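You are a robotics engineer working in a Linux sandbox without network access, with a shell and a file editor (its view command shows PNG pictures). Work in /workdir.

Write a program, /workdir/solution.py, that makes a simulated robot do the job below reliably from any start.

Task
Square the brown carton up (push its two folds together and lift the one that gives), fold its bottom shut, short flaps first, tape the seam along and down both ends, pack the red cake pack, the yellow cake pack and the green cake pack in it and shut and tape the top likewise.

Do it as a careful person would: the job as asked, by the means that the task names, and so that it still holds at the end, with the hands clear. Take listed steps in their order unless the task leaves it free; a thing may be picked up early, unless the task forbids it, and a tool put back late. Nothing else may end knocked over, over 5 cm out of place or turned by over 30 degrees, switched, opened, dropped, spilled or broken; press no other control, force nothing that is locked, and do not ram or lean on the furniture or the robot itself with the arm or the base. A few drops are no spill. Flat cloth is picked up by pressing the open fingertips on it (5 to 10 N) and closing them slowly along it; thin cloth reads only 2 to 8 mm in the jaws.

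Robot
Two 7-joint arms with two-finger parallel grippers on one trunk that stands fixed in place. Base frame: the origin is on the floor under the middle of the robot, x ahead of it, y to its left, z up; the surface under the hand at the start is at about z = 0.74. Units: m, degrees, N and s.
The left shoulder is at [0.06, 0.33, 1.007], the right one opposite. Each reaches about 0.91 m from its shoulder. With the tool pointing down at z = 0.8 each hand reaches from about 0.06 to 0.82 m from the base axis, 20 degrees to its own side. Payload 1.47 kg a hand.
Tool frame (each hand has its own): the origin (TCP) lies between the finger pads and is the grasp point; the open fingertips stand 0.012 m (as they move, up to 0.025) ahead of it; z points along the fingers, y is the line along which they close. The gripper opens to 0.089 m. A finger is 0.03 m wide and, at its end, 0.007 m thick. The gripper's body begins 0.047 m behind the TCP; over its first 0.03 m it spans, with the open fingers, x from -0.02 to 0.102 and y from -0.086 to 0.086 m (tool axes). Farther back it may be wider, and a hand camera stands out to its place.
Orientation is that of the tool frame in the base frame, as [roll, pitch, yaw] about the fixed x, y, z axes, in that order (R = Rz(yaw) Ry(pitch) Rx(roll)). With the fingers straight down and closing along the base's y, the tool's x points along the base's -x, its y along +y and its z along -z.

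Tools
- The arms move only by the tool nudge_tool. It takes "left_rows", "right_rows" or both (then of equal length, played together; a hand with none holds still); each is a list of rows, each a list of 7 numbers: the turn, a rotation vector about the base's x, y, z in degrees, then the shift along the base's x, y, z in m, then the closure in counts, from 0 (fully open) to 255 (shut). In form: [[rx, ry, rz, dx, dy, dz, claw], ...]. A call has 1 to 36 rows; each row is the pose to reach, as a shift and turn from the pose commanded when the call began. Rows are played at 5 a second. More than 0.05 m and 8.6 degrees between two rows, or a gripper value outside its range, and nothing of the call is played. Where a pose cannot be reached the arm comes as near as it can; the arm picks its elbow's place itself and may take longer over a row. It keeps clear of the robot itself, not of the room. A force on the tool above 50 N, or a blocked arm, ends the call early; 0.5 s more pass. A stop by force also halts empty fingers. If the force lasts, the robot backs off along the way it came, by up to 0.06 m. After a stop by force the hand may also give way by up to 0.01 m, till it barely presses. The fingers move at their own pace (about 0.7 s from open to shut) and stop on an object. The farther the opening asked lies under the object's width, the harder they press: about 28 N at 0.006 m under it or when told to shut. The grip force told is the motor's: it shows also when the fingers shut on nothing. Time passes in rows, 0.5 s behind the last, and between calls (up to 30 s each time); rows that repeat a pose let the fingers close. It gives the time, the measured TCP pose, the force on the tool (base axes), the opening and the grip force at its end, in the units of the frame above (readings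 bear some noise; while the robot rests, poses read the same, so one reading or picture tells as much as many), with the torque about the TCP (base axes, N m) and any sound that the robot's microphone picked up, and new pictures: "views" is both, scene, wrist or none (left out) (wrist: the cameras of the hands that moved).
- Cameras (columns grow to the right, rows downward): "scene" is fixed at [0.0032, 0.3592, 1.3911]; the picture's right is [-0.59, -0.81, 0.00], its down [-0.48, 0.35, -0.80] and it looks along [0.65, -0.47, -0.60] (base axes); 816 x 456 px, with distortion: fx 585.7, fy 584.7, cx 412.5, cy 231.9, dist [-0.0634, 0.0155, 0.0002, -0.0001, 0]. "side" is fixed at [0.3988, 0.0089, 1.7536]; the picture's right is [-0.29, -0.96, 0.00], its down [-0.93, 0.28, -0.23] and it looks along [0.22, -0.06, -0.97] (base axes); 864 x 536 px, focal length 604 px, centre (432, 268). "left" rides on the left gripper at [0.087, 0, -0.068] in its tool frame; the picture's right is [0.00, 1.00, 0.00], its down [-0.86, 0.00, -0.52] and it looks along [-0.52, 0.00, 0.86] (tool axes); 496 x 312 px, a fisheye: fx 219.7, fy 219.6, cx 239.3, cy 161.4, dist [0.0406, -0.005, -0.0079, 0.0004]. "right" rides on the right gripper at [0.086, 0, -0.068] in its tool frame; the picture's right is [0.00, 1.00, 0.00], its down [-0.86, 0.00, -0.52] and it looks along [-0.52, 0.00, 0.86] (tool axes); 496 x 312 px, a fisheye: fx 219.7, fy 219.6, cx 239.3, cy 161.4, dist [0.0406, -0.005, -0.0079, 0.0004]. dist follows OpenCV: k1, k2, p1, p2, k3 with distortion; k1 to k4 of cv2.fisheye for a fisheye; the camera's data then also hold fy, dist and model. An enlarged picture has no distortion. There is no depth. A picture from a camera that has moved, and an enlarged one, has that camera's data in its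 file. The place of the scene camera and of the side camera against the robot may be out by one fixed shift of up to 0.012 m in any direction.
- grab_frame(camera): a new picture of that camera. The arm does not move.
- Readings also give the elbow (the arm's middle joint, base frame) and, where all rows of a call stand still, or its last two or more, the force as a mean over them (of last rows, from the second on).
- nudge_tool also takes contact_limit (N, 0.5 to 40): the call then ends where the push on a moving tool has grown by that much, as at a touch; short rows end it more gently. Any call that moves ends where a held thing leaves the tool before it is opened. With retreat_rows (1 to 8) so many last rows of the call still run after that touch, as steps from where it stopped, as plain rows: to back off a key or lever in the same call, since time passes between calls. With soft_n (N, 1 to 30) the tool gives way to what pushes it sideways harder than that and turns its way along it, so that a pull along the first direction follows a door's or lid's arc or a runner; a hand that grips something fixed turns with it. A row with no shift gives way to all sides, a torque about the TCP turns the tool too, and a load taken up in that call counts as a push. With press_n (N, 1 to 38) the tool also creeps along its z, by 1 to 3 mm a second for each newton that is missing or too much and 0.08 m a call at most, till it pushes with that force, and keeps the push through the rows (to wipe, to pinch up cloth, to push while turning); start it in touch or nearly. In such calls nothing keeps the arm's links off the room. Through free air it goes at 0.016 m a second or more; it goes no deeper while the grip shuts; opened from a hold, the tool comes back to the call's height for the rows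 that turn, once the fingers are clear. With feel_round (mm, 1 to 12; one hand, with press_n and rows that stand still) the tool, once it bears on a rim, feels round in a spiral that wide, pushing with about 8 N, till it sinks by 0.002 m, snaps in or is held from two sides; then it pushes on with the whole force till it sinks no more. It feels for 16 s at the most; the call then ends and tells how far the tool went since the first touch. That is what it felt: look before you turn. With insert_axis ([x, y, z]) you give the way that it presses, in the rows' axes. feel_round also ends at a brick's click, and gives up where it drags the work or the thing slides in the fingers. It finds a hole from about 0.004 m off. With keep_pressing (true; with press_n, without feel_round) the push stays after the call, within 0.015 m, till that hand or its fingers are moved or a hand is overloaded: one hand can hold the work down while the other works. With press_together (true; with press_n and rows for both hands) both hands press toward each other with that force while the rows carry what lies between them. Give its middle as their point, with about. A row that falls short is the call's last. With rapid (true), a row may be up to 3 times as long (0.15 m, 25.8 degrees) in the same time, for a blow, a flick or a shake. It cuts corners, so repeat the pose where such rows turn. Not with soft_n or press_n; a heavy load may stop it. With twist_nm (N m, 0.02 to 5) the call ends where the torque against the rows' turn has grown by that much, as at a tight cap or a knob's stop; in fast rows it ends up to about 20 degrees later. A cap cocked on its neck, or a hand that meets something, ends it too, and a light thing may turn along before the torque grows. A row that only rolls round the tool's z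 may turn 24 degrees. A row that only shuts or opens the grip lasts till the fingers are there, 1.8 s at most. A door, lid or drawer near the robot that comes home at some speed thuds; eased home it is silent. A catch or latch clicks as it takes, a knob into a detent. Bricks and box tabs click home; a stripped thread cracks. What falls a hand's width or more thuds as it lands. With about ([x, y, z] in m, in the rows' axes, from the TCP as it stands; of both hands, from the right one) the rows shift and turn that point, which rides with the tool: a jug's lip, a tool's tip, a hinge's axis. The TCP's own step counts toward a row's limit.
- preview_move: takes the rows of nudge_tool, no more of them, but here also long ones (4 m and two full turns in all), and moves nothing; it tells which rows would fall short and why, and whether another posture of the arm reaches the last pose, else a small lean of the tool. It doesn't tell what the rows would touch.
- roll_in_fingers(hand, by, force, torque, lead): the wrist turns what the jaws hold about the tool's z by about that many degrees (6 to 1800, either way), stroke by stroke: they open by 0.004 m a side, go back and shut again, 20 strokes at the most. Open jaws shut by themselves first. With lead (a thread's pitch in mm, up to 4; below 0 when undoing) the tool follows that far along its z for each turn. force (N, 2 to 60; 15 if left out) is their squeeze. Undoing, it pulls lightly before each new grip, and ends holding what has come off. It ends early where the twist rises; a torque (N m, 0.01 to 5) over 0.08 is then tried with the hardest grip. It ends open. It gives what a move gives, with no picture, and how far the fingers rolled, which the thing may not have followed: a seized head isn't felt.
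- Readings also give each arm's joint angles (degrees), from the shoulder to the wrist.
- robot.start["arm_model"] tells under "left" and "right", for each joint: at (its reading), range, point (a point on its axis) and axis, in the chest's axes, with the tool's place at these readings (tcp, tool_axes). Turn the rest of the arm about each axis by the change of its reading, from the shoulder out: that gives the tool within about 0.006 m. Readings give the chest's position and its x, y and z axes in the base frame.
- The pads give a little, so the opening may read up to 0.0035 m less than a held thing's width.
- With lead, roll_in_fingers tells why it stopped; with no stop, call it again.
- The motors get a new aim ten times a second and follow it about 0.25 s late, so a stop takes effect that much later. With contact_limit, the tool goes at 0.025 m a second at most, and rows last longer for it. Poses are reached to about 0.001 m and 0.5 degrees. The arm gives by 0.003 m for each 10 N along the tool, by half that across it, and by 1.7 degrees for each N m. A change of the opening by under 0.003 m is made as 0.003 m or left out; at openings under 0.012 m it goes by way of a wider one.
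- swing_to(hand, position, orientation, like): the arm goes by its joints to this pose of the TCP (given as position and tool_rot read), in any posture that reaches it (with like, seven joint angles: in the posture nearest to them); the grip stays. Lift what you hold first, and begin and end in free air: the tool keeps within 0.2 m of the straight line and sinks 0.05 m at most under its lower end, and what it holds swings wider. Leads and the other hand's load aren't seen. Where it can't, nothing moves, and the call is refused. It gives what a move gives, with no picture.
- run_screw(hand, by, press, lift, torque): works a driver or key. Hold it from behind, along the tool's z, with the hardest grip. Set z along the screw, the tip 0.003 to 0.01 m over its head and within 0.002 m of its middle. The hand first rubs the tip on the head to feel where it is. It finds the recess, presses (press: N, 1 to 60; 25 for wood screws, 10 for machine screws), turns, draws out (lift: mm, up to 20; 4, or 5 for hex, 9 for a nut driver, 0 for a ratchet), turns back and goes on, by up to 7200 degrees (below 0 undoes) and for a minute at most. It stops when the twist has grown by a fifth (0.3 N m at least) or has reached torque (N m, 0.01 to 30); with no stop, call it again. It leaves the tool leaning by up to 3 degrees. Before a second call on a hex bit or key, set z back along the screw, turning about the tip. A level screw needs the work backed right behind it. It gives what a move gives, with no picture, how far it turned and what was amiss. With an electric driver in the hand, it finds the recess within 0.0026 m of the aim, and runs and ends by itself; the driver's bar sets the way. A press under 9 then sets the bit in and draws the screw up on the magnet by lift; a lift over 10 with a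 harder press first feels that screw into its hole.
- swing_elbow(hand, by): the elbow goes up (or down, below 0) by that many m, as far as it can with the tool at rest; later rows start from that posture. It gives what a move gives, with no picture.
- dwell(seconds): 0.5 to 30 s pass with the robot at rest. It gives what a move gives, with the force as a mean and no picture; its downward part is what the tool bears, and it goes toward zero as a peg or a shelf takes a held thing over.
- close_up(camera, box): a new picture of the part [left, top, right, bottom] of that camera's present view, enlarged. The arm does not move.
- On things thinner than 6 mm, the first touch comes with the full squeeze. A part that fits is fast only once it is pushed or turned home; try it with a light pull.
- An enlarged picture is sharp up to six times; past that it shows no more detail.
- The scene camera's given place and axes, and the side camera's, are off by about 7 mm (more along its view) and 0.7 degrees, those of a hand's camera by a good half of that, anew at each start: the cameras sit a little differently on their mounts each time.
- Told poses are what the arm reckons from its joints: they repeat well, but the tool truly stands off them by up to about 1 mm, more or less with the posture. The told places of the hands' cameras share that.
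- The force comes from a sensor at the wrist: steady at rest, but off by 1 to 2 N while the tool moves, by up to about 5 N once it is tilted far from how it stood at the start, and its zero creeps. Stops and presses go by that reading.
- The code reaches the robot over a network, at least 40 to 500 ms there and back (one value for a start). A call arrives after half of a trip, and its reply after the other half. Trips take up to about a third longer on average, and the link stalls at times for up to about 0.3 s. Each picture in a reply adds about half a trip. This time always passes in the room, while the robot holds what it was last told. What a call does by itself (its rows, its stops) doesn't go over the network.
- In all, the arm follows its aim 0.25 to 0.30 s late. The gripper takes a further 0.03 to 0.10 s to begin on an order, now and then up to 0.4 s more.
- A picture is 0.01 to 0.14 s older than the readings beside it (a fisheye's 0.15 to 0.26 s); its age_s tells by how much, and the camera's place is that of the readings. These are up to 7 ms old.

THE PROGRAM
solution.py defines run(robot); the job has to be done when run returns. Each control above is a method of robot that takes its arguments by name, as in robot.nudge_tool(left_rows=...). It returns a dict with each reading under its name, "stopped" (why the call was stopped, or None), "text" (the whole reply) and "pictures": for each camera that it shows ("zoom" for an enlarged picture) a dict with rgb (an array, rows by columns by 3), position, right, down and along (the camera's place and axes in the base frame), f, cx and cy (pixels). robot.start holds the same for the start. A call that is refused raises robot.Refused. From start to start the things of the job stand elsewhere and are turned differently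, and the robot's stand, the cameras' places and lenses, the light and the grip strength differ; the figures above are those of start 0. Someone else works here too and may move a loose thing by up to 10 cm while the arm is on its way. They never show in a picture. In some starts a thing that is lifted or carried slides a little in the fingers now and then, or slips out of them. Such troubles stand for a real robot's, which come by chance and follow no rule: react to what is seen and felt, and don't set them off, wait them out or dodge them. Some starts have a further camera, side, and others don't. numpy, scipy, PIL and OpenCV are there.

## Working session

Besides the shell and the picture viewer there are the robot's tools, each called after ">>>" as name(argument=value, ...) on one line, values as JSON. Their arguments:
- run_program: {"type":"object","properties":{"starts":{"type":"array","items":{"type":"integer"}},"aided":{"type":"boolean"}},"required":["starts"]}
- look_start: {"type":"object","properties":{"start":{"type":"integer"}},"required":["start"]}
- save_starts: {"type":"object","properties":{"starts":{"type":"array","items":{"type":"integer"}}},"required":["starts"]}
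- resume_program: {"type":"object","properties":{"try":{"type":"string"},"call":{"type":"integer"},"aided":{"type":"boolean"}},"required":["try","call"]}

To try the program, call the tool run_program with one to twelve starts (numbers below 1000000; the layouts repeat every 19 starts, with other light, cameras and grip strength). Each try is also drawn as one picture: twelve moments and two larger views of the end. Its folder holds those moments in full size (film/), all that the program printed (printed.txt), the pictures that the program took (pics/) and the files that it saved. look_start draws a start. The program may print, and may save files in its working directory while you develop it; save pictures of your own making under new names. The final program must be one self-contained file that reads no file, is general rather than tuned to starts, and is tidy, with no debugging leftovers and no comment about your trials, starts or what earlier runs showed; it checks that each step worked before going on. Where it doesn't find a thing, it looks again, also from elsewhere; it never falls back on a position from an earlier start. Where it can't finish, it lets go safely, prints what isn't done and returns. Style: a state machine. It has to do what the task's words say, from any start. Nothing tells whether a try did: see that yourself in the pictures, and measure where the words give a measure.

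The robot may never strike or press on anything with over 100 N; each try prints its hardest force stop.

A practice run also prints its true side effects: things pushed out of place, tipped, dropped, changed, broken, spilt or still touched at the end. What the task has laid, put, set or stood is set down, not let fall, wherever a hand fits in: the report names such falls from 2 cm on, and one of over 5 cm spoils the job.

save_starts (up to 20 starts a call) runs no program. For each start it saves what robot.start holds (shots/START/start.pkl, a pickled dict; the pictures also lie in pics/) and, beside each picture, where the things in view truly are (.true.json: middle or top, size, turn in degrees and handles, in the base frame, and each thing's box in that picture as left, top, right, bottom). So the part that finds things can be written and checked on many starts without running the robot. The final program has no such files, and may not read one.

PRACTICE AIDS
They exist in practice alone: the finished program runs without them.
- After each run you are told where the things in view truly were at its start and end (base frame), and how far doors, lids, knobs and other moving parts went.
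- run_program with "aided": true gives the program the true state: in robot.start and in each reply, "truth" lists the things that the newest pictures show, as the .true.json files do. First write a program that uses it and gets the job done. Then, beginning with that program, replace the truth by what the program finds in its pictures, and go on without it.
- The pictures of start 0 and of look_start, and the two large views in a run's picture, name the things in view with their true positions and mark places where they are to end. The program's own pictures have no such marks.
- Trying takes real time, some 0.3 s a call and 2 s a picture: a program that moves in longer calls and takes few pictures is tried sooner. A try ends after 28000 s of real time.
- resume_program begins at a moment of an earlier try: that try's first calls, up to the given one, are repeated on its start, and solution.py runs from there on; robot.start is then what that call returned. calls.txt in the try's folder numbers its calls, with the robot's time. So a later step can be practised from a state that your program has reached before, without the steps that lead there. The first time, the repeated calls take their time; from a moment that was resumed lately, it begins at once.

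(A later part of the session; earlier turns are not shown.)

```bash
cd /workdir && sed -n 185,420p dev/f_job.py
```

```text
        self.look(pack, [hand])

    def make_room(self):
        """Clear the packs off the spot where the carton is to stand."""
        x, y, yaw = self.work_spot(pack_weight=1)
        zone = [box([x, y, TABLE], turn(Z, yaw), [0.30, 0.26, 0.1])]
        in_way = [pack for pack in self.packs if distance(corners(pack.bulk()), zone).min() < 0.005]
        if not in_way or self.count['slides'] >= 3:
            return 'bring_carton'
        self.slide_pack(in_way[0], lambda body: shortfall(distance(body, zone).min(1), 0.03))
        return 'make_room'

    def bring_carton(self):
        """Slide the flat carton to where both hands can get at its folds."""
        carton, spot = self.carton, self.work_spot()
        now = carton.numbers[:3]
        places = np.array([now, *itertools.product(np.arange(0.38, 0.68, 0.015), np.arange(-0.26, 0.05, 0.015), range(-110, -64, 5))])
        sheet, folds = footprints(places, (-0.105, 0.265), (-0.127, 0.127)), footprints(places, (-0.15, 0.32), (-0.04, 0.04))
        halfway = footprints((places + now) / 2, (-0.105, 0.265), (-0.127, 0.127))
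        others = self.others(carton)
        cost = (0.3 * np.linalg.norm(places[:, :2] - spot[:2], axis=1) + 0.001 * np.abs(places[:, 2] + 85)
                + 5 * shortfall(inside(folds, self.table).min(1), 0.01) + 3 * shortfall(inside(sheet, self.table).min(1), -0.03)
                + 3 * shortfall(0.58 - self.reach('left', folds[:, 14]), 0) + 3 * shortfall(0.58 - self.reach('right', folds[:, 20]), 0)
                + 3 * shortfall(distance(sheet, others).min(1), 0.015) + 3 * shortfall(distance(folds, others).min(1), 0.015)
                + 2 * shortfall(distance(halfway, others).min(1), 0.004))
        if cost[0] < cost.min() + 0.04 or self.count['drags'] >= 3:
            return 'square'
        self.count['drags'] += 1
        self.drag('right', carton, carton.middle() * [1, 1, 0] + (TABLE + 0.012) * Z, places[cost.argmin()], 6, 0)
        self.look(carton)
        return 'bring_carton'

    # ------------------------------------------------------------------------------------------ squaring up

    def lying_point(self, x, z):
        """A point over the middle line of the lying carton's lower wall."""
        return np.array([*self.carton.numbers[:2], TABLE + z]) + x * self.carton.level_axes()[0]

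    def sheared(self, angle):
        return Carton(False, False, *self.carton.numbers[:3], angle).boxes()

    def top_wall_pose(self, R, angle, height, x=-0.03):
        """The pose with the fingertips this high over the upper wall, when the side walls stand at that angle."""
        return tips_on(self.lying_point(x + WIDTH * cos(angle), 2 * BOARD + WIDTH * sin(angle) + height), Z, R, 140)

    def shear(self, R, begin, end, seconds, x=-0.03):
        """With the left fingertips on the upper wall, draw it over till the side walls stand at an angle, and back."""
        hands = self.hands
        depth = hands.aim['left'].p[2] - self.top_wall_pose(R, begin, 0).p[2]

        def arc(first, last):
            return [shifted(self.top_wall_pose(R, a, 0, x), depth * np.array([cos(a), cos(a), sin(a)]) * (self.carton.level_axes()[0] + Z))
                    for a in np.linspace(first, last, 10)]

        hands.move(0.08, left=arc(begin, end))
        hands.wait(seconds)
        hands.move(0.08, left=arc(end, 95 if end > 90 else 85))
        hands.shift('left', 0.05 * Z, 0.05)

    def square(self):
        """Push the two folds together and lift the one that gives, then draw the walls over so that they stay up."""
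        hands, (along, _) = self.hands, self.carton.level_axes()
        angles = range(15, 91, 5)

        def at_fold(hand, angle, inward=None, height=0.0):
            inward = np.interp(angle, [10, 20, 30, 45, 60], [1, 0.8, 0.55, 0.25, 0.15]) if inward is None else inward
            if hand == 'left':
                R = frame(lean(-along, np.interp(angle, [55, 90], [7, 22])), -along)
                return edge_at(self.lying_point(-LENGTH / 2 + 0.013 * inward, np.interp(angle, [55, 90], [0.002, 0.024]) + height), R, -1, 140)
            R = frame(lean(along, np.interp(angle, [10, 45, 90], [12, 20, 25])), -along)
            return edge_at(self.lying_point(LENGTH / 2 + WIDTH * cos(angle) - 0.01 * inward, 0.002 + WIDTH * sin(angle) + height), R, 1, 140)

        on_top = frame(lean(-along, 33), -along)
        over = [shifted(at_fold('left', 90), -0.03 * along + 0.02 * Z), shifted(self.top_wall_pose(on_top, 93, 0.03), -0.13 * along),
                self.top_wall_pose(on_top, 93, 0.03), self.top_wall_pose(on_top, 93, 0.005)]
        ways = {}
        for hand, then in (('left', over + [self.top_wall_pose(on_top, 135, 0)]), ('right', [])):
            poses = [at_fold(hand, 0, -0.7, 0.09), at_fold(hand, 0, -0.7, 0.01), *(at_fold(hand, a) for a in angles[::5]), *then]
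            ways[hand] = hands.plan(hand, [()], lambda: poses, self.room(self.carton), seeds=80)
        self.approach(**ways)
        self.confirm(self.carton, *HANDS)
        hands.move(0.1, **{h: ways[h].poses[1:2] for h in HANDS})
        for hand in HANDS:
            require(hands.shift(hand, -0.02 * Z, 0.01, touch=3), 'the table is not felt beside the fold')
        left, right = (shifted(hands.aim[h], z * Z) for h, z in zip(HANDS, (0.0003, 0.003)))
        zero = hands.force('right')
        hands.move(0.02, left=[shifted(left, s * along) for s in (0, 0.009, 0.015, 0.024)],
                   right=[shifted(right, z * Z - s * along) for s, z in ((0, 0), (0.007, 0), (0.011, 0), (0.018, 0.02))])
        require(hands.push('right', -along, zero) > 2, 'the folds are not felt between the hands')
        hands.move(0.08, **{h: [at_fold(h, a) for a in angles] for h in HANDS})
        hands.move(0.12, left=over)
        hands.press('left', -Z, 4, hands.force('left'))
        hands.move(0.1, right=[shifted(hands.aim['right'], s * along + z * Z) for s, z in ((0.005, 0.005), (0.01, 0.01), (0.11, 0.09))])
        self.shear(on_top, 93, 133, 4)
        self.carton = Carton(False, False, *self.carton.numbers[:3], 82, give=(20, 2))
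        return 'true_up'

    def true_up(self):
        """Draw the walls over, one way or the other, till they rest at right angles."""
        hands, carton = self.hands, self.carton
        self.look(carton)
        angle, (along, _) = carton.numbers[3], carton.level_axes()
        if abs(angle - 90) < 2.5 + 0.7 * self.count['shears']:
            return 'turn_over'
        self.count['shears'] += 1
        end, x = (135, -0.03) if angle < 90 else (62, 0.03)

        def make(facing, tilt):
            out = turn(Z, facing) @ -along
            R = frame(lean(out, tilt), out)
            return [self.top_wall_pose(R, a, z, x) for a, z in ((angle, 0.05), (angle, 0.005), (90, 0), (end, 0))]

        way = hands.plan('left', itertools.product((0, -25, 25, 50), (20, 33, 45)), make, self.room(carton),
                         [self.sheared(a) for a in (angle, angle, 90, end)])
        self.approach(left=way)
        self.confirm(carton, 'left')
        hands.move(0.08, left=way.poses[1:2])
        hands.press('left', -Z, 4, hands.force('left'))
        self.shear(way.poses[0].R, angle, end, min(3 * self.count['shears'] ** 2, 30) if end > 90 else 1, x)
        carton.numbers[3] = 90
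        return 'true_up'

    # ------------------------------------------------------------------------------------------ turning over

    def roll(self, after):
        """Take the carton between both hands by its end walls, tip its top away by a quarter turn, and set it down."""
        hands, carton = self.hands, self.carton
        along, boxes, begin, end = carton.level_axes()[0], carton.boxes(), carton.middle(), after.middle()

        def stage(f, z):
            return np.array([*(begin + f * (end - begin))[:2], z]), turn(Z, f * (after.numbers[2] - carton.numbers[2])) @ turn(along, -90 * f)

        high = TABLE + 0.175
        stages = [(stage(0, begin[2]), gap) for gap in (0.045, 0.012, -0.005)] + [(stage(0, begin[2] + 0.02), -0.005)]
        stages += [(stage(f, np.interp(f, [0, 0.3, 0.7, 1], [begin[2] + 0.02, high, high, end[2] + 0.025])), -0.005)
                   for f in (0.1, 0.2, 0.3, 0.5, 0.7, 0.8, 0.9, 1)]
        stages += [(stage(1, end[2] + z), gap) for z, gap in ((0.008, -0.005), (-0.001, -0.005), (-0.001, 0.012), (0.01, 0.045))]
        near = [placed(boxes, spin, at - spin @ begin) for (at, spin), _ in stages]
        ways = {}
        for hand, out in zip(HANDS, (-along, along)):
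            def make(raised, begun, side):
                up = turn(along, begun) @ Z
                R = frame(-out * cos(raised) - up * sin(raised), side * up)
                grip = edge_at(out * (LENGTH / 2 + BOARD) + 0.008 * up, R, side, 85)
                return [Pose(at + spin @ (grip.p + gap * out), spin @ R, 85) for (at, spin), gap in stages]

            ways[hand] = hands.plan(hand, itertools.product((25, 35, 45, 55, 63), (15, 30, 45, 60, 70, 80), (-1, 1)), make, self.room(carton), near)
        self.approach(**ways)
        self.confirm(carton, *HANDS)

        def both(speed, part):
            hands.move(speed, **{h: ways[h].poses[part] for h in HANDS})

        both(0.1, slice(1, 2))
        zeros = {h: hands.force(h) for h in HANDS}
        both(0.03, slice(2, 3))
        require(hands.push('left', along, zeros['left']) + hands.push('right', -along, zeros['right']) > 5, 'the carton is not felt between the hands')
        both(0.09, slice(3, -3))
        both(0.02, slice(-3, -2))
        both(0.03, slice(-2, -1))
        self.carton = after
        both(0.1, slice(-1, None))

    def turn_over(self):
        """A quarter turn: first to stand bottom up, then to lie on its side again, and at last to stand upright."""
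        carton, (x, y, yaw) = self.carton, self.work_spot()
        if carton.standing:
            self.roll(Carton(False, False, x, y, yaw - 15, carton.numbers[3], (90,) * 4, give=(2, 2)))
            self.look(self.carton)
            return 'turn_over'
        taped = carton.numbers[4] > 45
        self.roll(Carton(True, taped, x, y, yaw, 180 - carton.numbers[3]))
        return 'spread_flaps' if taped else 'fold_short'

    # ------------------------------------------------------------------------------------------ flaps

    def expect(self, flaps, give):
        """Note the angles at which the flaps should be now, and by how much they may be off."""
        self.carton = Carton(True, self.carton.other_end_shut, *self.carton.numbers[:4], flaps, (2, give))

    def fold_short(self):
        """Push both short flaps in at once, well past level, so that they stay low."""
        hands, carton = self.hands, self.carton
        self.look(carton)
        along, across = carton.level_axes()
        first, deepest = min(carton.numbers[4:6].min(), 0) - 18, 117 if carton.other_end_shut else 124
        angles = (first, 0, 30, 60, 90, deepest)

        def path(hand, angles, early, late, nearer, facing):
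            flap, out = (LEFT, -along) if hand == 'left' else (RIGHT, along)
            return [flap_pose(carton, flap, a, frame(lean(out, np.interp(a, [60, 130], [early, late]), -across, nearer),
                                                     turn(Z, facing) @ out), 225) for a in angles]

        ways = hands.pair(*(hands.plans(hand, itertools.product((20, 35), (10, 20, 30), (0, 15, 30), (0, -40, 40, -80, 80)),
                                        lambda *option: path(hand, angles, *option), self.room(carton),
                                        [carton.folded(a + 8) for a in angles]) for hand in HANDS))
        paths = {h: path(h, np.linspace(first, deepest, 15), *ways[h].option) for h in HANDS}
        self.approach(**ways)
        self.confirm(carton, *HANDS)
        zeros = {h: hands.force(h) for h in HANDS}
        hands.move(0.08, **paths)
        hands.wait(6)
        felt = [np.linalg.norm(hands.force(h) - zeros[h]) for h in HANDS]
        hands.move(0.1, **{h: [*paths[h][-2:5:-1], shifted(paths[h][6], 0.07 * Z)] for h in HANDS})
        self.expect((65, 65, *carton.numbers[6:]), (8, 8, 4, 4))
        require(min(felt) > 1.2, 'a short flap was not felt')
        return 'fold_long'

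    def fold_long(self):
        """The right hand holds the short flaps down while the left folds the near flap; then it folds the far one."""
        hands, carton = self.hands, self.carton
        self.look(carton)
        (along, across), room = carton.level_axes(), self.room(carton)
        hinges = (carton.hinge(LEFT)[0] + carton.hinge(RIGHT)[0]) / 2

        def crosswise(z, toward):
            return frame(z, np.cross(along, z) * np.sign(np.cross(along, z) @ toward))

        def hold(right, far, side, offset):
            R = crosswise(lean(along, right, across, far), side * across)
            p = hinges + offset * across + Z * (0.004 - 0.05 * sin(right)) - R[:, 2] * fingertip(0)
            return [Pose(p - back * R[:, 2], R, 0) for back in (0.11, 0.05, -0.008)]

        swung = [carton.folded(115, a)[8 + NEAR] for a in (30, 60, 90)]
        holders = hands.plans('right', itertools.product((0, 8), (-8, 0, 8, 16), (-1, 1), (0.025, 0.035, 0.045)), hold, room,
                              [carton.folded(115)] * 2 + [[*carton.folded(115), *swung]])
        begin = carton.numbers[4 + NEAR]
        by_edge = not carton.other_end_shut
        angles = np.linspace(begin if by_edge else begin - 15, 90, 11)

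        def fold_near(nearer, left, aside):
            R, (hinge, inward) = crosswise(lean(-across, nearer, -along, left), -across), carton.hinge(NEAR)
            poses = [flap_pose(carton, NEAR, a, R, 255, aside=aside) for a in angles]
            if by_edge:
                for k, a in enumerate(angles):
                    edge = hinge + aside * along + (Z * cos(a) + inward * sin(a)) * (FLAP - np.interp(a, [25, 45], [0.004, 0.002]))
```

```bash
cd /workdir && cat dev/f_hands.py dev/f_arm.py
```

```text
def shifted(pose, shift):
    return pose._replace(p=pose.p + shift)


def tips_on(point, normal, R, claw):
    """The pose that sets the fingertips, centred over the point, against a plane through it."""
    reach = 0.015 * abs(normal @ R[:, 0]) + (opening(claw) / 2 + 0.007) * abs(normal @ R[:, 1])
    return Pose(point + normal * reach - R[:, 2] * fingertip(claw), R, claw)


def edge_at(point, R, side, claw):
    """The pose that has the fingertips' edge at the point: the edge on the camera's side (1) or on the other (-1)."""
    return Pose(point - R @ [side * 0.015, 0, fingertip(claw)], R, claw)


def ball_gap(balls, others):
    """From each ball to the nearest of the others."""
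    least = np.ones(balls.shape[:-1])
    centres = np.ascontiguousarray(balls[..., :3])
    squares = np.einsum('...i,...i', centres, centres)
    for other in others:
        least = np.minimum(least, np.sqrt(np.abs(squares - centres @ (2 * other[:3]) + other[:3] @ other[:3])) - other[3])
    return least - balls[..., 3]


def clearance(balls, avoid, near, beside):
    """The least gap for each set of an arm's balls. The fingers may come closer to all things, and touch the near ones."""
    gap = distance(balls[..., :3], avoid) - balls[..., 3]
    gap[:, :FINGERS] += 0.02
    rest = balls[:, FINGERS:]
    gap[:, FINGERS:] = np.minimum(gap[:, FINGERS:], distance(rest[..., :3], near) - rest[..., 3] + 0.012)
    return np.minimum(gap, ball_gap(balls, beside)).min(1)


def comfort(margin):
    return np.interp(margin, [-0.2, 0, 0.3, 1, 1.5], [-4, -1, 0.3, 1, 1.1])


class Hands:
    """Both arms: what they were last told, what they report, and how they get about."""

    def __init__(self, robot):
        self.robot, self.reading, self.heard = robot, robot.start, ''
        self.arms = {h: Arm(robot.start, h) for h in HANDS}
        self.aim = {h: self.pose(h, round((opening(0) - self.width(h)) / 0.000346)) for h in HANDS}
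        self.load = {h: () for h in HANDS}
        self.chance = np.random.default_rng(0)

    def call(self, name, **arguments):
        reply = getattr(self.robot, name)(**arguments)
        if 'left_position' in reply:
            self.reading = reply
        self.heard += str(reply.get('heard') or '')
        return reply

    def pose(self, hand, claw=None):
        return Pose(np.array(self.reading[hand + '_position']),
                    Rotation.from_euler('xyz', self.reading[hand + '_tool_rot'], degrees=True).as_matrix(),
                    self.aim[hand].claw if claw is None else np.clip(claw, 0, 255))

    def joints(self, hand):
        return np.array(self.reading[hand + '_joint angles'])

    def force(self, hand):
        return np.array(self.reading[hand + '_force'])

    def width(self, hand):
        return self.reading[hand + '_width']

    def balls(self, hand):
        return self.arms[hand].balls(self.joints(hand), self.aim[hand].claw, self.load[hand])[0]

    def wait(self, seconds):
        self.call('dwell', seconds=seconds)

    def move(self, speed, touch=None, **ways):
        """Lead the hands through their lists of poses, together. With touch, tell whether a push that hard ended it."""
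        rows = {h: [self.aim[h]] for h in ways}
        for k in range(max(map(len, ways.values()))):
            legs = {h: (rows[h][-1], way[min(k, len(way) - 1)]) for h, way in ways.items()}
            turns = {h: Rotation.from_matrix(b.R @ a.R.T) for h, (a, b) in legs.items()}
            count = int(np.ceil(max(max(1, 5 * np.linalg.norm(b.p - a.p) / speed, np.degrees(turns[h].magnitude()) / 7)
                                    for h, (a, b) in legs.items()) - 1e-6))
            for h, (a, b) in legs.items():
                rows[h] += [Pose(a.p + f * (b.p - a.p), Rotation.from_rotvec(f * turns[h].as_rotvec()).as_matrix() @ a.R,
                                 round(a.claw + f * (b.claw - a.claw))) for f in np.arange(1, count + 1) / count]
        rows = {h: way[1:] for h, way in rows.items()}
        while all(rows.values()):
            played = min(36, *map(len, rows.values()))
            reply = self.call('nudge_tool', **({'contact_limit': touch} if touch else {}), **{
                h + '_rows': [[*Rotation.from_matrix(R @ self.aim[h].R.T).as_rotvec(degrees=True).tolist(),
                               *(p - self.aim[h].p).tolist(), int(claw)] for p, R, claw in way[:played]]
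                for h, way in rows.items()})
            stop, short = reply['stopped'], any('short' in key for key in reply)
            if stop:
                played = int((re.findall(r'row (\d+)', stop) or [played])[0])
            self.aim.update({h: way[max(played, 1) - 1] for h, way in rows.items()})
            if stop or short:
                missed = max(np.linalg.norm(self.pose(h).p - self.aim[h].p) for h in rows)
                self.aim = {h: self.pose(h) if h in rows or 'force' in str(stop) else self.aim[h] for h in HANDS}
                if stop and touch and 'as was asked' in stop:
                    return True
                if (stop and ('left the tool' not in stop or any(len(self.load[h]) for h in rows))) or missed > 0.04:
                    raise Trouble(stop or 'a hand could not reach its place')
                return self.move(speed, touch, **{h: way[played - 1:] for h, way in rows.items()}) if stop else False
            rows = {h: way[played:] for h, way in rows.items()}
        return False

    def shift(self, hand, shift, speed=0.1, touch=None):
        return self.move(speed, touch, **{hand: [shifted(self.aim[hand], shift)]})

    def grip(self, hand, claw):
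        self.move(0.1, **{hand: [self.aim[hand]._replace(claw=claw)] * 2})

    def push(self, hand, direction, zero):
        """How hard the hand pushes that way, beyond the force read when it was free."""
        return (zero - self.force(hand)) @ direction

    def press(self, hand, direction, force, zero):
        """Step forth or back along the direction till the hand pushes that hard, and tell how far it went."""
        gone = 0
        for _ in range(10):
            missing = force - self.push(hand, direction, zero)
            if abs(missing) < 0.25 * force:
                return gone
            step = np.clip(missing * 0.0007, -0.003, 0.002 + 0.0002 * force)
            gone += step
            require(abs(gone) <= 0.013 + 0.001 * force, f'the {hand} hand did not meet what it was to press on')
            self.shift(hand, step * direction, 0.03)
        return gone

    def plans(self, hand, options, make, avoid, near=None, beside=None, like=None, seeds=24):
        """For each option, make gives a list of poses: these as ways for the arm, those that it can follow best first.

        The arm keeps off the boxes in avoid. For each pose, near holds boxes that only the fingers may touch, and
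        beside the other arm's balls. A posture like the given one, or else like the present one, is preferred."""
        arm, options = self.arms[hand], list(options)
        ways = [make(*option) for option in options]
        starts = np.array([self.joints(hand) if like is None else like, *arm.seeds[:seeds]])
        owner, q = np.repeat(np.arange(len(ways)), len(starts)), np.tile(starts, (len(ways), 1))
        postures, margins = np.zeros((len(q), 0, 7)), np.full((len(q), 4), 1.5)
        for k, poses in enumerate(zip(*ways)):
            q, error = arm.solve(np.array([x.p for x in poses])[owner], np.array([x.R for x in poses])[owner], q, 8 if k else 25)
            balls = arm.balls(q, poses[0].claw, self.load[hand])
            margins = np.minimum(margins, np.column_stack([np.full(len(q), 1.5), *arm.ease(q, balls), 1.5 - error / 0.001]))
            able = margins.min(1) > -0.2
            margins[able, 0] = np.minimum(margins[able, 0], clearance(balls[able], avoid, near[k] if near else (),
                                                                      beside[k] if beside else ()) / 0.03)
            keep = margins.min(1) > -0.2
            if not keep.any():
                return []
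            postures = np.concatenate([postures, q[:, None]], 1)
            owner, q, postures, margins = owner[keep], q[keep], postures[keep], margins[keep]
        joints = arm.forward(postures[:, 0])[2]
        scores = (comfort(margins).sum(1) + 4 * np.minimum(joints[:, 3, 2], 1.24) - 0.4 * (postures[:, 0, 5] < 0)
                  - 0.003 * np.abs(postures[:, 0] - starts[0]).max(1))
        kinds = np.column_stack([owner, np.rint(joints[:, 5] / 0.08)])
        ranked = np.argsort(-scores)
        best = ranked[np.sort(np.unique(kinds[ranked], axis=0, return_index=True)[1])][:150]
        balls = np.stack([arm.balls(postures[best, k], pose.claw, self.load[hand]) for k, pose in enumerate(ways[0])], 1)
        return [Way(ways[owner[i]], postures[i], b, options[owner[i]], margins[i], scores[i]) for i, b in zip(best, balls)]

    def plan(self, hand, *arguments, **named):
        ways = self.plans(hand, *arguments, **named)
        require(ways, f'the {hand} arm has no clear way for the next move')
        return ways[0]

    @staticmethod
    def pair(lefts, rights):
        """Of these ways for the two arms, the two that go best together."""
        def swept(way):
            return np.vstack(way.balls[[0, len(way.balls) // 2, -1]])

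        require(lefts and rights, 'an arm has no clear way for the next move')
        balls, scores = np.array([swept(way) for way in rights]), np.array([way.score for way in rights])
        best, chosen = -np.inf, None
        for left in lefts:
            if left.score + scores[0] + comfort(np.inf) > best:
                margins = ball_gap(balls, swept(left)).min(1) / 0.03
                totals = np.where(margins > -0.2, left.score + scores + comfort(margins), -np.inf)
                if totals.max() > best:
                    best, chosen = totals.max(), {'left': left, 'right': rights[totals.argmax()]}
        require(chosen, 'the arms have no clear way beside each other')
        return chosen

    def swing(self, hand, goal, stride=45):
        """Go to a posture by the joints, in strides so short that the robot takes no way of its own."""
        begin = self.joints(hand)
        for q in np.linspace(begin, goal, int(np.abs(goal - begin).max() / stride) + 2)[1:]:
            (p,), (R,), _, _ = self.arms[hand].forward(q)
            try:
                reply = self.call('swing_to', hand=hand, position=p.tolist(), like=q.tolist(),
                                  orientation=Rotation.from_matrix(R).as_euler('xyz', degrees=True).tolist())
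            except self.robot.Refused:
                require(stride > 12, f'the {hand} arm cannot swing there')
                self.swing(hand, q, stride / 2)
                continue
            self.aim[hand] = self.pose(hand) if reply['stopped'] else Pose(p, R, self.aim[hand].claw)
            require(not reply['stopped'], reply['stopped'])

    def travel(self, hand, way, avoid):
        """Go through free air to the beginning of a way: straight by the joints, or lifted, or by a posture between."""
        arm, claw = self.arms[hand], way.poses[0].claw
        rival = self.balls(OTHER[hand])
        inward = unit([-0.3, 0.5 * np.sign(arm.shoulder[1]), 0])
        lifts = np.array([0 * Z, 0.06 * Z, 0.06 * (Z + inward), 0.13 * (Z + inward), 0.22 * (Z + inward)])

        def lifted(q):
            p, R, _, _ = arm.forward(q)
            found, error = arm.solve(p + lifts, R, np.tile(q, (len(lifts), 1)))
            return found[error < 0.001]

        def cost(a, b):
            """For each pair of postures: the length of the swing, and a heavy charge for coming near to things."""
            a, b = np.broadcast_arrays(a, b)
            q, length = np.linspace(a, b, 16).reshape(-1, 7), np.abs(a - b).max(-1)
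            balls = arm.balls(q, min(claw, self.aim[hand].claw), self.load[hand])
            gap = np.minimum(distance(balls[..., :3], avoid) - balls[..., 3], ball_gap(balls, rival))
            gap = np.minimum(gap, np.minimum(balls[..., 0] + 0.02, 1.6 - balls[..., 2])).min(1).reshape(16, -1)
            wanted = np.minimum(np.linspace(gap[0], gap[-1], 16) - 0.005, 0.05)
            charge = 100 * shortfall(gap, wanted).max(0) + 1000 * shortfall(gap, np.minimum(wanted, 0.005)).max(0)
            charge += 0.3 * shortfall(gap[[0, -1]], 0.05).sum(0) * shortfall(30, length.ravel())
            if len(self.load[hand]):
                charge += 2 * shortfall(0.5, arm.forward(q)[1][:, 2, 2]).reshape(16, -1).max(0)
            return charge.reshape(length.shape) + length / 300 + 0.15 * (length > 0.5)

        first, last = self.joints(hand), way.postures[0]
        if np.abs(first - last).max() > 1:
            outs, ins = lifted(first), lifted(last)
            leave, arrive = cost(first, outs), cost(last, ins)
            totals = leave[:, None] + cost(outs[:, None], ins) + arrive
            i, j = np.unravel_index(totals.argmin(), totals.shape)
            total, route = totals.min(), [outs[i], ins[j]]
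            for spread, good in ((25, 0.9), (40, 2), (60, 4)):
                if total > np.abs(first - last).max() / 300 + good:
                    middles = np.clip(self.chance.normal((first + last) / 2, spread, (80, 7)), arm.low + 5, arm.high - 5)
                    middles = middles[np.argsort(-np.minimum(*arm.ease(middles, arm.balls(middles, claw))))[:40]]
                    ahead, behind = leave + cost(outs, middles[:, None]), arrive + cost(ins, middles[:, None])
                    k = (ahead.min(1) + behind.min(1)).argmin()
                    if ahead[k].min() + behind[k].min() < total:
                        total, route = ahead[k].min() + behind[k].min(), [outs[ahead[k].argmin()], middles[k], ins[behind[k].argmin()]]
            require(total < 10, f'the {hand} arm has no clear way to the next place')
            for begin, goal in zip([first, *route], [*route, last]):
                if np.abs(goal - begin).max() > 0.5:
                    self.swing(hand, goal)
        if claw != self.aim[hand].claw or np.linalg.norm(way.poses[0].p - self.aim[hand].p) > 0.001:
            self.move(0.1, **{hand: way.poses[:1] * 2})


# ---------------------------------------------------------------------------------------------- arms

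def opening(claw):
    return max(0.0888 - 0.000346 * claw, 0.0)


def fingertip(claw):
    """How far the fingertips stand ahead of the TCP."""
    return np.interp(claw, [0, 95, 140], [0.012, 0.022, 0.0245])


def hand_balls(claw):
    """Balls (x, y, z, radius) that stand for a hand, in its tool frame; the first FINGERS of them are the fingers."""
    half, tip = opening(claw) / 2, fingertip(claw)
    wide, back = (np.interp(half, [0, 0.028, 0.044], values) for values in ([0.036, 0.061, 0.07], [0.052, 0.057, 0.068]))
    paired = [(-0.007, half + 0.003, tip - 0.008, 0.008), (0.007, half + 0.003, tip - 0.008, 0.008),
              (0, half + 0.002, tip - 0.035, 0.015), (0, wide, -back, 0.018), (0, (half + wide) / 2, -0.035, 0.015),
              (0, 0.031, -0.068, 0.022), (0, 0.024, -0.098, 0.029), (0, 0.018, -0.13, 0.035)]
    single = [(0, 0, -0.068, 0.022), (0, 0, -0.17, 0.043), (0, 0, -0.21, 0.043), (0, 0, -0.25, 0.043),
              (-0.034, 0, -0.1, 0.025), (0.087, 0, -0.068, 0.023), (0.058, 0, -0.105, 0.018)]
    return np.array([(x, s * y, z, r) for x, y, z, r in paired for s in (-1, 1)] + single)


FINGERS = 6


class Arm:
    """The kinematics of one arm, for many postures at once."""

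    def __init__(self, start, hand):
        model, chest, origin = start['arm_model'][hand], np.array(start['chest axes']).T, np.array(start['chest position'])
        self.at, (self.low, self.high) = np.array(model['at']), np.array(model['range'], float).T
        self.points, self.axes = np.array(model['point']) @ chest.T + origin, unit(np.array(model['axis']) @ chest.T)
        self.tcp = chest @ model['tcp'] + origin
        self.tool = Rotation.from_matrix(chest @ np.array(model['tool_axes']).T).as_matrix()
        self.crosses = np.array([np.cross(EYE, a) for a in self.axes])
        self.shoulder = self.points[1]
        q = np.random.default_rng(0).uniform(self.low, self.high, (8000, 7))
        joints = self.forward(q)[2]
        self.seeds = q[(joints[:, 3, 2] > 1.1) & (joints[:, 3, 0] > 0) & (joints[:, 5, 0] > 0.15) & (q[:, 3] > 60)]

    def forward(self, q):
        """The TCP, the tool's axes, and the joints' places and axes."""
        q = np.radians(np.atleast_2d(q) - self.at)[:, :, None, None]
        R, shift, joints, axes = np.tile(EYE, (len(q), 1, 1)), 0, [], []
        for i, K in enumerate(self.crosses):
            joints.append(R @ self.points[i] + shift)
            axes.append(R @ self.axes[i])
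            R = R @ (EYE + np.sin(q[:, i]) * K + (1 - np.cos(q[:, i])) * (K @ K))
            shift = joints[-1] - R @ self.points[i]
        return R @ self.tcp + shift, R @ self.tool, np.stack(joints, 1), np.stack(axes, 1)

    def solve(self, p, R, q, steps=30):
        """Postures near to q for these poses, and by how much they miss them."""
        q, low, high = np.array(np.atleast_2d(q), float), self.low + 3, self.high - 3
        for left in range(steps, -1, -1):
            tcp, tool, joints, axes = self.forward(q)
            miss = np.hstack([p - tcp, 0.25 * Rotation.from_matrix(R @ tool.transpose(0, 2, 1)).as_rotvec()])
            error = np.linalg.norm(miss, axis=1)
            if left == 0 or error.max() < 2e-4:
                return q, error
            moves = np.concatenate([np.cross(axes, tcp[:, None] - joints), 0.25 * axes], 2)
            for _ in range(2):
                damped = moves.transpose(0, 2, 1) @ moves + (1e-5 + 0.05 * error ** 2)[:, None, None] * np.eye(6)
                step = (moves @ np.linalg.solve(damped, miss[..., None]))[..., 0]
                moves = moves * ~(((q <= low) & (step < 0)) | ((q >= high) & (step > 0)))[..., None]
            q = np.clip(q + np.degrees(step / np.maximum(2 * np.abs(step).max(1, keepdims=True), 1)), low, high)

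    def balls(self, q, claw, load=()):
        """Balls for the hand, for what it holds, and for the arm (the wrist last but two, the elbow last)."""
        tcp, tool, joints, _ = self.forward(q)
        own = np.array([*hand_balls(claw), *load])
        elbow, wrist = joints[:, 3], joints[:, 5]
        links = [((wrist + tcp - 0.247 * tool[:, :, 2]) / 2, 0.05), (0.75 * wrist + 0.25 * elbow, 0.052),
                 ((wrist + elbow) / 2, 0.055), (0.25 * wrist + 0.75 * elbow, 0.065), (wrist, 0.062),
                 ((elbow + self.shoulder) / 2, 0.075), (elbow, 0.075)]
        centres = np.concatenate([tcp[:, None] + own[:, :3] @ tool.transpose(0, 2, 1), np.stack([c for c, _ in links], 1)], 1)
        return np.dstack([centres, np.tile([*own[:, 3], *(r for _, r in links)], (len(tcp), 1))])

    def ease(self, q, balls):
        """How far the joints are from their stops, and the arm from being stretched or cramped; 1 is ample."""
        wrist, elbow = balls[:, -3, :3], balls[:, -1, :3]
        stops = np.min([*(q - self.low).T, *(self.high - q).T, np.abs(q[:, 5]) + 5], axis=0) - 3
        stretch = np.min([0.649 - np.linalg.norm(wrist - self.shoulder, axis=1), elbow[:, 0] + 0.04, elbow[:, 2] - 1.04], axis=0)
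        return stops / 20, stretch / 0.04
```

```bash
cd /workdir && cat dev/f_eyes.py
```

```text
# ---------------------------------------------------------------------------------------------- eyes

class Camera:
    """What is learnt about a hand's camera: how it sits on its mount, and how it shows the table's colour."""
    spread = np.array([0.007] * 3 + [0.004] * 3)

    def __init__(self):
        self.numbers = np.zeros(6)
        self.table_tint = np.array([-0.32, -0.13])


class View:
    """A fisheye picture, its colours sorted into kinds, and the part of it that the robot does not hide."""

    def __init__(self, picture, camera, balls):
        self.camera, self.picture = camera, picture
        self.told_axes = np.column_stack([picture['right'], picture['down'], picture['along']])
        self.focal = np.array([picture['f'], picture['fy']])
        self.middle = np.array([picture['cx'], picture['cy']])
        self.rgb = picture['rgb'].astype(np.float32)
        self.free = self.unhidden(balls)
        self.kinds = self.sort_colours()

    def pose(self):
        twist, shift = np.split(self.camera.numbers, 2)
        return self.picture['position'] + self.told_axes @ shift, self.told_axes @ Rotation.from_rotvec(twist).as_matrix()

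    def bend(self, angle):
        return angle * np.polyval([*self.picture['dist'][::-1], 1], angle * angle)

    def pixels(self, points):
        origin, axes = self.pose()
        d = (points - origin) @ axes
        off = np.hypot(d[..., 0], d[..., 1]) + 1e-12
        angle = np.minimum(np.arctan2(off, d[..., 2]), 1.4)
        return d[..., :2] * (self.bend(angle) / off)[..., None] * self.focal + self.middle

    def read(self, image, points):
        """The image's values where these points show; 0 outside it."""
        uv = self.pixels(points).reshape(-1, 2).astype(np.float32)
        count = len(uv)
        uv = np.resize(uv, (count // 1024 + 1, 1024, 2))
        values = cv2.remap(image, uv, None, cv2.INTER_LINEAR).reshape(-1, *image.shape[2:])[:count]
        return values.reshape(points.shape[:-1] + image.shape[2:])

    def unhidden(self, balls):
        rows, columns = self.rgb.shape[:2]
        grid = (np.stack(np.meshgrid(np.arange(0.5, columns, 2), np.arange(0.5, rows, 2)), -1) - self.middle) / self.focal
        off = np.linalg.norm(grid, axis=-1, keepdims=True) + 1e-9
        angles = np.linspace(0, 1.4, 100)
        angle = np.interp(off, self.bend(angles), angles)
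        origin, axes = self.pose()
        rays = np.concatenate([grid / off * np.sin(angle), np.cos(angle)], -1) @ axes.T
        free = angle[..., 0] < 1.06
        for *centre, radius in balls:
            to = centre - origin
            if to @ to > (radius + 0.012) ** 2:
                free &= rays @ to < np.sqrt(to @ to - (radius + 0.006) ** 2)
        free = cv2.resize(free.astype(np.float32), (columns, rows), interpolation=cv2.INTER_NEAREST)
        free[:2] = free[-2:] = free[:, :2] = free[:, -2:] = 0
        return free

    def sort_colours(self):
        """Maps from 0 to 1, from red and blue against green, taken relative to the table top."""
        smooth = cv2.GaussianBlur(self.rgb, (0, 0), 0.8) + 8
        tint = np.log(smooth[..., [0, 2]] / smooth[..., 1:2])
        for reach in (0.17, 0.08):
            top = (np.abs(tint - self.camera.table_tint).max(-1) < reach) & (smooth[..., 1] > 45) & (self.free > 0)
            if top.mean() > 0.04:
                self.camera.table_tint = np.median(tint[top], axis=0)
        red, blue = np.moveaxis(tint - self.camera.table_tint, -1, 0)

        def above(value, low, high):
            return np.clip((value - low) / (high - low), 0, 1).astype(np.float32)

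        def around(at_red, at_blue, wide_red, wide_blue):
            return 1 - above(np.hypot((red - at_red) / wide_red, (blue - at_blue) / wide_blue), 0.6, 1.4)

        lit = above(smooth.max(-1), 22, 34)
        table, card = around(0.02, 0, 0.17, 0.10) * lit, around(0.48, -0.17, 0.20, 0.15) * lit
        warm = above(red, 0.2, 0.36) * above(-blue, 0, 0.1)
        return {'table': table, 'card': card, 'carton': warm * (1 - above(red - blue, 1.5, 1.8)) * lit,
                'tape': above(red, 0.5, 0.6) * above(-blue, 0.3, 0.45),
                'pack': (1 - table) * (1 - card),
                'white': around(0.32, 0.08, 0.15, 0.13) * above(smooth[..., 1], 60, 90),
                'blue': above(blue - red / 2, 0.15, 0.35) * above(blue, 0.1, 0.25) * lit,
                'red': above(red + blue / 2, 0.55, 0.8),
                'yellow': above(-blue - red, 0, 0.2) * above(red, 0.2, 0.35),
                'green': above(-blue - red / 2, 0.08, 0.22) * (1 - above(red, 0.1, 0.25))}


    def grain(self, sights):
        """The size of a pixel at the ends of these lines of sight, but no finer than the models are."""
        return np.maximum(np.linalg.norm(sights, axis=1) / self.focal[0], 0.0012)

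    def edges(self, kind, points, outward, reach):
        """How far outward from each point that kind of colour ends, whether it does, and whether it could show."""
        steps = np.arange(-reach - 4, reach + 5)
        pixel = self.grain(points - self.pose()[0])
        lines = points[:, None] + steps[:, None] * (outward * pixel[:, None])[:, None]
        colour, free = self.read(self.kinds[kind], lines), self.read(self.free, lines) > 0.99
        windows = np.lib.stride_tricks.sliding_window_view
        drop = windows(colour, 9, 1) @ np.array([1, 2, 2, 1, 0, -1, -2, -2, -1]) / 6 * windows(free, 9, 1).all(-1)
        best = (drop * (1 - 0.3 * np.abs(steps[4:-4]) / reach)).argmax(1)
        each = np.arange(len(points))
        rgb = windows(self.read(self.rgb, lines), 7, 1)[each, best + 1]
        inner, outer = rgb[..., 0], rgb[..., -1]
        share = np.einsum('nck,nc->nk', rgb[..., 1:-1] - outer[..., None], inner - outer)
        share = np.clip(share / (((inner - outer) ** 2).sum(1, keepdims=True) + 1e-6), 0, 1)
        place = best - reach - 2.5 + share.sum(1)
        return place * pixel, drop[each, best] > 0.35, free[:, reach:reach + 9].all(1)


class Plan:
    """Views laid together as maps from above."""
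    CELL = 0.005
    XS, YS = np.arange(0.1, 1.25, CELL), np.arange(-0.95, 0.75, CELL)

    def __init__(self, views):
        self.views, self.maps = views, {}

    def map(self, kind, height):
        """How much each place at this height shows in that kind of colour; a fifth where no view shows it."""
        if (kind, height) not in self.maps:
            points = np.stack(np.broadcast_arrays(self.XS[:, None], self.YS, TABLE + height), -1)
            sums = sum(v.read(np.dstack([v.kinds[kind] * v.free, v.free]), points) for v in self.views)
            self.maps[kind, height] = (sums[..., 0] + 0.01) / (sums[..., 1] + 0.05)
        return self.maps[kind, height]

    def table(self):
        """The outline of the table top."""
        top = cv2.morphologyEx((self.map('table', 0) > 0.6).astype(np.uint8), cv2.MORPH_OPEN, np.ones((5, 5)))
        _, labels, stats, _ = cv2.connectedComponentsWithStats(top)
        rows, columns = np.nonzero(top * (stats[labels, cv2.CC_STAT_AREA] > 0.03 * top.sum()))
        return cv2.convexHull(np.column_stack([self.XS[rows], self.YS[columns]]).astype(np.float32))[:, 0].astype(float)

    def candidates(self, thing, table, reach, count=3):
        """Places and yaws on the table, within reach of where the thing was, at which its pattern fits best."""
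        places = np.stack(np.broadcast_arrays(self.XS[:, None], self.YS), -1)
        on_table = (inside(places, table) > 0.015) & (np.linalg.norm(places - thing.numbers[:2], axis=-1) < reach)
        cells = int(max(np.abs(patch[2]).max() for patch in thing.pattern()) * 1.25 / self.CELL) + 1
        x, y = np.mgrid[-cells:cells + 1, -cells:cells + 1] * self.CELL
        scores = np.zeros((len(thing.yaws), *on_table.shape), np.float32)
        for score, yaw in zip(scores, thing.yaws):
            u, v = x * cos(yaw) + y * sin(yaw), y * cos(yaw) - x * sin(yaw)
            for kind, height, (u0, u1, v0, v1), weight in thing.pattern():
                patch = (u0 < u) & (u < u1) & (v0 < v) & (v < v1)
                score += weight * cv2.filter2D(self.map(kind, height), -1, patch / patch.sum())
        scores *= on_table
        found = []
        for _ in range(count):
            k, i, j = np.unravel_index(scores.argmax(), scores.shape)
            found.append((scores[k, i, j], [self.XS[i], self.YS[j], thing.yaws[k]]))
            scores[np.abs(wrap(thing.yaws - thing.yaws[k], thing.period)) < 25, max(i - 5, 0):i + 6, max(j - 5, 0):j + 6] = 0
        return [place for score, place in found if score > 0.7 * found[0][0]]


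class Thing:
    """A model made of boxes, each with its kind of colour. Its numbers begin with x, y and yaw."""
    spread = np.array([0.05, 0.05, 20])
    yaws, period = np.arange(-180, 0, 6), 180

    def __init__(self, *numbers):
        self.numbers = np.array(numbers, float)
        self.quality = self.seen = 0
        self.kinds = np.array([kind for kind, _ in self.parts()])
        self.marks = np.array([[i, axis, *np.insert(signs, axis, (2 * k + 1) / count - 1)]
                               for i, (kind, b) in enumerate(self.parts()) if kind
                               for axis, count in enumerate(np.rint(b[:, 4] / 0.006).astype(int))
                               for signs in itertools.product((-1.0, 1.0), repeat=2) for k in range(count)])

    def parts(self):
        """Kinds of colour and boxes, in its own frame. A box without a kind only hides what is behind it."""
        raise NotImplementedError

    def pattern(self):
        """What it shows from above: kinds of colour, heights, rectangles in its own frame, and weights."""
        raise NotImplementedError

    def pose(self):
        return turn(Z, self.numbers[2]), np.array([*self.numbers[:2], TABLE])

    def boxes(self):
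        return placed([b for _, b in self.parts()], *self.pose())

    def bulk(self):
        """The boxes to keep clear of."""
        return self.boxes()

    def middle(self):
        return self.boxes()[0, :, 3]

    def found(self):
        return self.quality > 0.55 and self.seen >= 25

    def looks_right(self, views):
        """Whether the outline that was found is this thing's and not another's."""
        return True

    def mark_points(self, boxes, which):
        """Places along the boxes' edges, and the directions of those edges."""
        marks = self.marks[which]
        b = boxes[marks[:, 0].astype(int)]
        return (b[:, :, 3] + np.einsum('nij,nj->ni', b[:, :, :3], marks[:, 2:] * b[:, :, 4]),
                b[np.arange(len(b)), :, marks[:, 1].astype(int)])

    def sight(self, view, others, reach):
        """Which marks lie on an outline found in the view, the planes through the camera in which it was found,
        and how many marks should show."""
        boxes, (eye, axes) = self.boxes(), view.pose()
        chosen, planes, due = [np.zeros(0, int)], [np.zeros((0, 3))], 0
        for kind in sorted(set(self.kinds) - {''}):
            which = np.flatnonzero(self.kinds[self.marks[:, 0].astype(int)] == kind)
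            points, along = self.mark_points(boxes, which)
            across = np.cross(along, unit(points - eye))
            slanted, across = np.linalg.norm(across, axis=1) > 0.3, unit(across + 1e-9)
            hits = np.isfinite([first_hit(eye, unit(points + s * across - eye), boxes[self.kinds == kind])
                                for s in (-0.006, -0.0015, 0.0015, 0.006)])
            side = (np.array([1, 1, -1, -1]) @ hits / 2).astype(int) * slanted
            which, points, along, outward = (a[side != 0] for a in (which, points, along, across * side[:, None]))
            hiding = [*others, *boxes[self.kinds != kind]]
            clear = np.all([first_hit(eye, unit(points + s * outward - eye), hiding) > np.linalg.norm(points - eye, axis=1) - 0.006
                            for s in (-0.004, 0.004)], axis=0)
            if clear.any():
                offset, found, shows = view.edges(kind, points, outward, reach)
                chosen.append(which[found & clear])
                planes.append((unit(np.cross(along, points + offset[:, None] * outward - eye)) @ axes)[found & clear])
                due += (shows & clear).sum()
        return np.concatenate(chosen), np.concatenate(planes), due


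def adjust(things, views, others, reaches=(20, 12, 6, 3, 3), cameras=()):
    """Change the numbers of the things, and of the cameras, till the outlines lie on the edges in the views."""
    owners = [*things, *cameras]
    first, spread = (np.concatenate([getattr(o, name) for o in owners]) for name in ('numbers', 'spread'))
    cuts = np.cumsum([len(o.numbers) for o in owners])[:-1]

    def misses(change):
        for owner, numbers in zip(owners, np.split(first + change * spread, cuts)):
            owner.numbers = numbers
        poses, found = [v.pose() for v in views], []
        for thing, sights in zip(things, sightings):
            boxes, parts = thing.boxes(), []
            for view, (eye, axes), (which, planes, _) in zip(views, poses, sights):
                lines = thing.mark_points(boxes, which)[0] - eye
                parts.append((lines @ axes * planes).sum(1) / view.grain(lines))
            found.append(np.concatenate(parts))
        return found

    change, one = np.zeros(len(first)), np.eye(len(first))
    for reach in reaches:
        sightings = [[t.sight(v, [*others, *(b for u in things if u is not t for b in u.boxes())], reach) for v in views]
                     for t in things]
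        miss = np.concatenate(misses(change))
        slope = np.array([np.concatenate(misses(change + 0.01 * e)) - miss for e in one]) / 0.01
        step = 0 * change
        for scale in (1, 0.5, 0.3, 0.2, 0.2):
            weighted = slope * 0.5 / (1 + ((miss + step @ slope) / (scale * reach)) ** 2)
            step = np.linalg.solve(weighted @ slope.T + one, -weighted @ miss - change)
        change = change + step
        left = misses(change)
    for thing, sights, miss in zip(things, sightings, left):
        thing.seen = sum(due for _, _, due in sights)
        thing.quality = (np.abs(miss) < 1.5).sum() / (thing.seen + 5)


def locate(thing, views, others, table, reach=9.0):
    """Fit the thing where it was, and wherever else within reach of there it seems to be; the best fit stays."""
    was, fits = thing.numbers, []
    for x, y, yaw in [was[:3], *Plan(views).candidates(thing, table, reach)]:
        thing.numbers = np.array([x, y, was[2] + wrap(yaw - was[2], thing.period), *was[3:]])
        adjust([thing], views, others)
        fits.append((thing.quality * thing.looks_right(views), thing.seen, thing.numbers))
    thing.quality, thing.seen, thing.numbers = max(fits, key=lambda fit: fit[0] ** 2 * fit[1] ** 0.5)


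class Pack(Thing):
    def __init__(self, colour, *numbers):
        self.colour, self.size, self.floor = colour, PACK, 0.0
        super().__init__(*numbers)

    def parts(self):
        return [('pack', box([0, 0, self.floor + self.size[2] / 2], EYE, self.size))]

    def looks_right(self, views):
        b = self.boxes()[0]
        top = b[:, 3] + (np.array(list(itertools.product(np.linspace(-0.8, 0.8, 7), (-0.6, 0, 0.6), [1]))) * b[:, 4]) @ b[:, :3].T
        shown = {colour: sum(v.read(v.kinds[colour] * v.free, top).sum() for v in views) for colour in PACKS}
        return shown[self.colour] == max(shown.values()) > 2

    def pattern(self):
        (u, v), top = self.size[:2] / 2, self.floor + self.size[2]
        return [(self.colour, top, (-u, u, -v, v), 1), (self.colour, self.floor, (-u, u, -v, v), 0.5),
                ('pack', top, (-u, u, -v, v), 0.5), (self.colour, top, (-u - 0.03, u + 0.03, -v - 0.03, v + 0.03), -0.5)]


class Gun(Thing):
    """The tape gun on its side: x runs along the handle toward the roller, z along the roll's axle."""
    yaws, period = np.arange(-180, 180, 6), 360
    ROLLER, ROLLER_RADIUS = np.array([0.140, -0.049, 0.029]), 0.014
    BALLS = np.array([*((*([0.033, 0.01, 0.029] + 0.028 * heading(a)), 0.031) for a in range(0, 360, 60)),
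                      (0.14, -0.049, 0.042, 0.016), (0.14, -0.049, 0.016, 0.016), (0.105, -0.03, 0.029, 0.028),
                      (-0.14, -0.0175, 0.029, 0.018), (-0.11, -0.0175, 0.029, 0.018)])

    def parts(self):
        return [('blue', box([-0.0915, -0.0175, 0.029], EYE, [0.123, 0.022, 0.028])),
                *(('blue', b) for b in disc([0.033, 0.01, 0.053], 0.0365, 0.002)),
                *(('tape', b) for b in disc([0.033, 0.01, 0.029], 0.0525, 0.048)),
                ('', box([0.115, -0.042, 0.027], EYE, [0.078, 0.042, 0.05]))]

    def pattern(self):
        return [('blue', 0.04, (-0.15, -0.03, -0.029, -0.006), 1), ('blue', 0.053, (0.005, 0.061, -0.018, 0.038), 1),
                ('tape', 0.053, (-0.02, 0.086, -0.043, 0.063), 1)]

    def bulk(self):
        return placed([self.parts()[0][1], box([0.067, 0, 0.029], EYE, [0.174, 0.125, 0.058])], *self.pose())


class HeldGun(Gun):
    """The gun in the jaws, its handle backed by the palm. Its numbers: how far it has slid along its own x and z,
    and pivoted."""
    spread = np.array([0.01, 0.003, 6])

    def __init__(self):
        super().__init__(0, 0, 0)
        self.hand = None

    def grip(self):
        """The tool's axes and place in the gun's frame."""
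        along, up, pivot = self.numbers
        return frame([sin(48 + pivot), 0, -cos(48 + pivot)], X), np.array([-0.075 + along, -0.0175, 0.03 + up])

    def pose(self):
        R, p = self.grip()
        return self.hand.R @ R.T, self.hand.p - self.hand.R @ R.T @ p

    def hand_for(self, axes, origin, claw=255):
        """The pose of the hand that gives the gun this pose."""
        R, p = self.grip()
        return Pose(origin + axes @ p, axes @ R, claw)

    def balls(self):
        R, p = self.grip()
        return np.column_stack([(self.BALLS[:, :3] - p) @ R, self.BALLS[:, 3]])


class Leaflet(Thing):
    """A leaning board; its origin is the middle of its lower edge."""
    period = 360

    def parts(self):
        slope = turn(X, 63)
        return [('white', box(slope @ [0, 0.1485, -0.001], slope, [0.42, 0.297, 0.002])),
                ('', box([0, 0.165, 0.125], EYE, [0.40, 0.055, 0.25]))]

    def pattern(self):
        return [('white', 0, (-0.2, 0.2, 0, 0.03), 1), ('white', 0, (-0.2, 0.2, -0.03, 0), -1),
                ('table', 0, (-0.2, 0.2, 0, 0.05), -0.5), ('white', 0, (-0.27, -0.22, 0, 0.03), -0.6),
                ('white', 0, (0.22, 0.27, 0, 0.03), -0.6)]


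class Carton(Thing):
    """The carton, lying or standing. Its own x runs along its length, its own y toward its far or upper end.

    Its numbers: x and y of its middle when square, yaw, the angle between its walls, and how far the left, right, near
    and far flaps of that end are folded in. The flaps of the other end are open or shut."""

    def __init__(self, standing, other_end_shut, x, y, yaw, squareness=90, flaps=(0, 0, 0, 0), give=(3, 3)):
        self.standing, self.other_end_shut = standing, other_end_shut
        self.spread = np.array([0.05, 0.05, 20, give[0], *np.broadcast_to(give[1], 4)])
        super().__init__(x, y, yaw, squareness, *flaps)

    def pose(self):
        height = LONG_HINGE + (BOARD / 2 if self.other_end_shut else FLAP) if self.standing else WIDTH / 2 + BOARD
        return turn(Z, self.numbers[2]) @ turn(X, 90 * self.standing), np.array([*self.numbers[:2], TABLE + height])

    def parts(self):
        return [('carton', b) for b in self.boards(self.numbers[4:])]

    def middle(self):
        return self.boxes()[:4, :, 3].mean(0)

    def level_axes(self):
        """Along it from left to right, and across it from near to far."""
        return heading(self.numbers[2]), heading(self.numbers[2] + 90)

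    def folded(self, short, near=None, far=None):
        """Its boxes with the flaps at these angles; the long ones stay as they are unless given."""
        long = [self.numbers[6 + k] if angle is None else angle for k, angle in enumerate((near, far))]
        return placed(self.boards([short, short, *long]), *self.pose())

    def hinge(self, flap):
        """The middle of a flap's hinge, and the way inward from it."""
        b = self.folded(0, 0, 0)[8 + flap]
        return b[:, 3] - FLAP / 2 * b[:, 1], b[:, 2]

    def boards(self, flaps):
        """Four walls, four flaps of the other end, and four flaps at these angles."""
        side = np.array([cos(self.numbers[3]), 0, sin(self.numbers[3])])
        middle, walls, shut, folded = (side - Z) * WIDTH / 2, [], [], []
        for at, along, angle in zip((-X * LENGTH, X * LENGTH, side * WIDTH, -side * WIDTH), (-side, side, -X, X), flaps):
            short = abs(at[0]) == LENGTH
            width, hinge = (WIDTH, SHORT_HINGE) if short else (LENGTH, LONG_HINGE)
            axes = np.column_stack([along, Y, np.cross(along, Y)])
            centre = middle + at / 2 - axes[:, 2] * BOARD / 2
            walls.append(box(centre, axes, [width + BOARD, 2 * hinge + BOARD, BOARD]))
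            for end, fold, found in ((-1, 90 * self.other_end_shut, shut), (1, angle, folded)):
                tilted = axes @ turn(X, end * fold)
                found.append(box(centre + end * (hinge * Y + FLAP / 2 * tilted[:, 1]), tilted, [width - 0.006 * short, FLAP, BOARD]))
        return walls + shut + folded

    def pattern(self):
        u, v, shear = LENGTH / 2, LONG_HINGE + FLAP, WIDTH * cos(self.numbers[3])
        if self.standing:
            return [('card', h, (-u, u, -WIDTH / 2, WIDTH / 2), 1) for h in (0, self.pose()[1][2] - TABLE + LONG_HINGE)]
        near = -LONG_HINGE if self.other_end_shut else -v
        return [('card', 0.003, (-u, u, near, v), 1),
                ('card', 0.006 + WIDTH * sin(self.numbers[3]), (shear - u, shear + u, near, v), 1),
                ('card', 0.003, (-u - 0.03, u + max(shear, 0) + 0.03, near - 0.03, v + 0.03), -0.5)]
```

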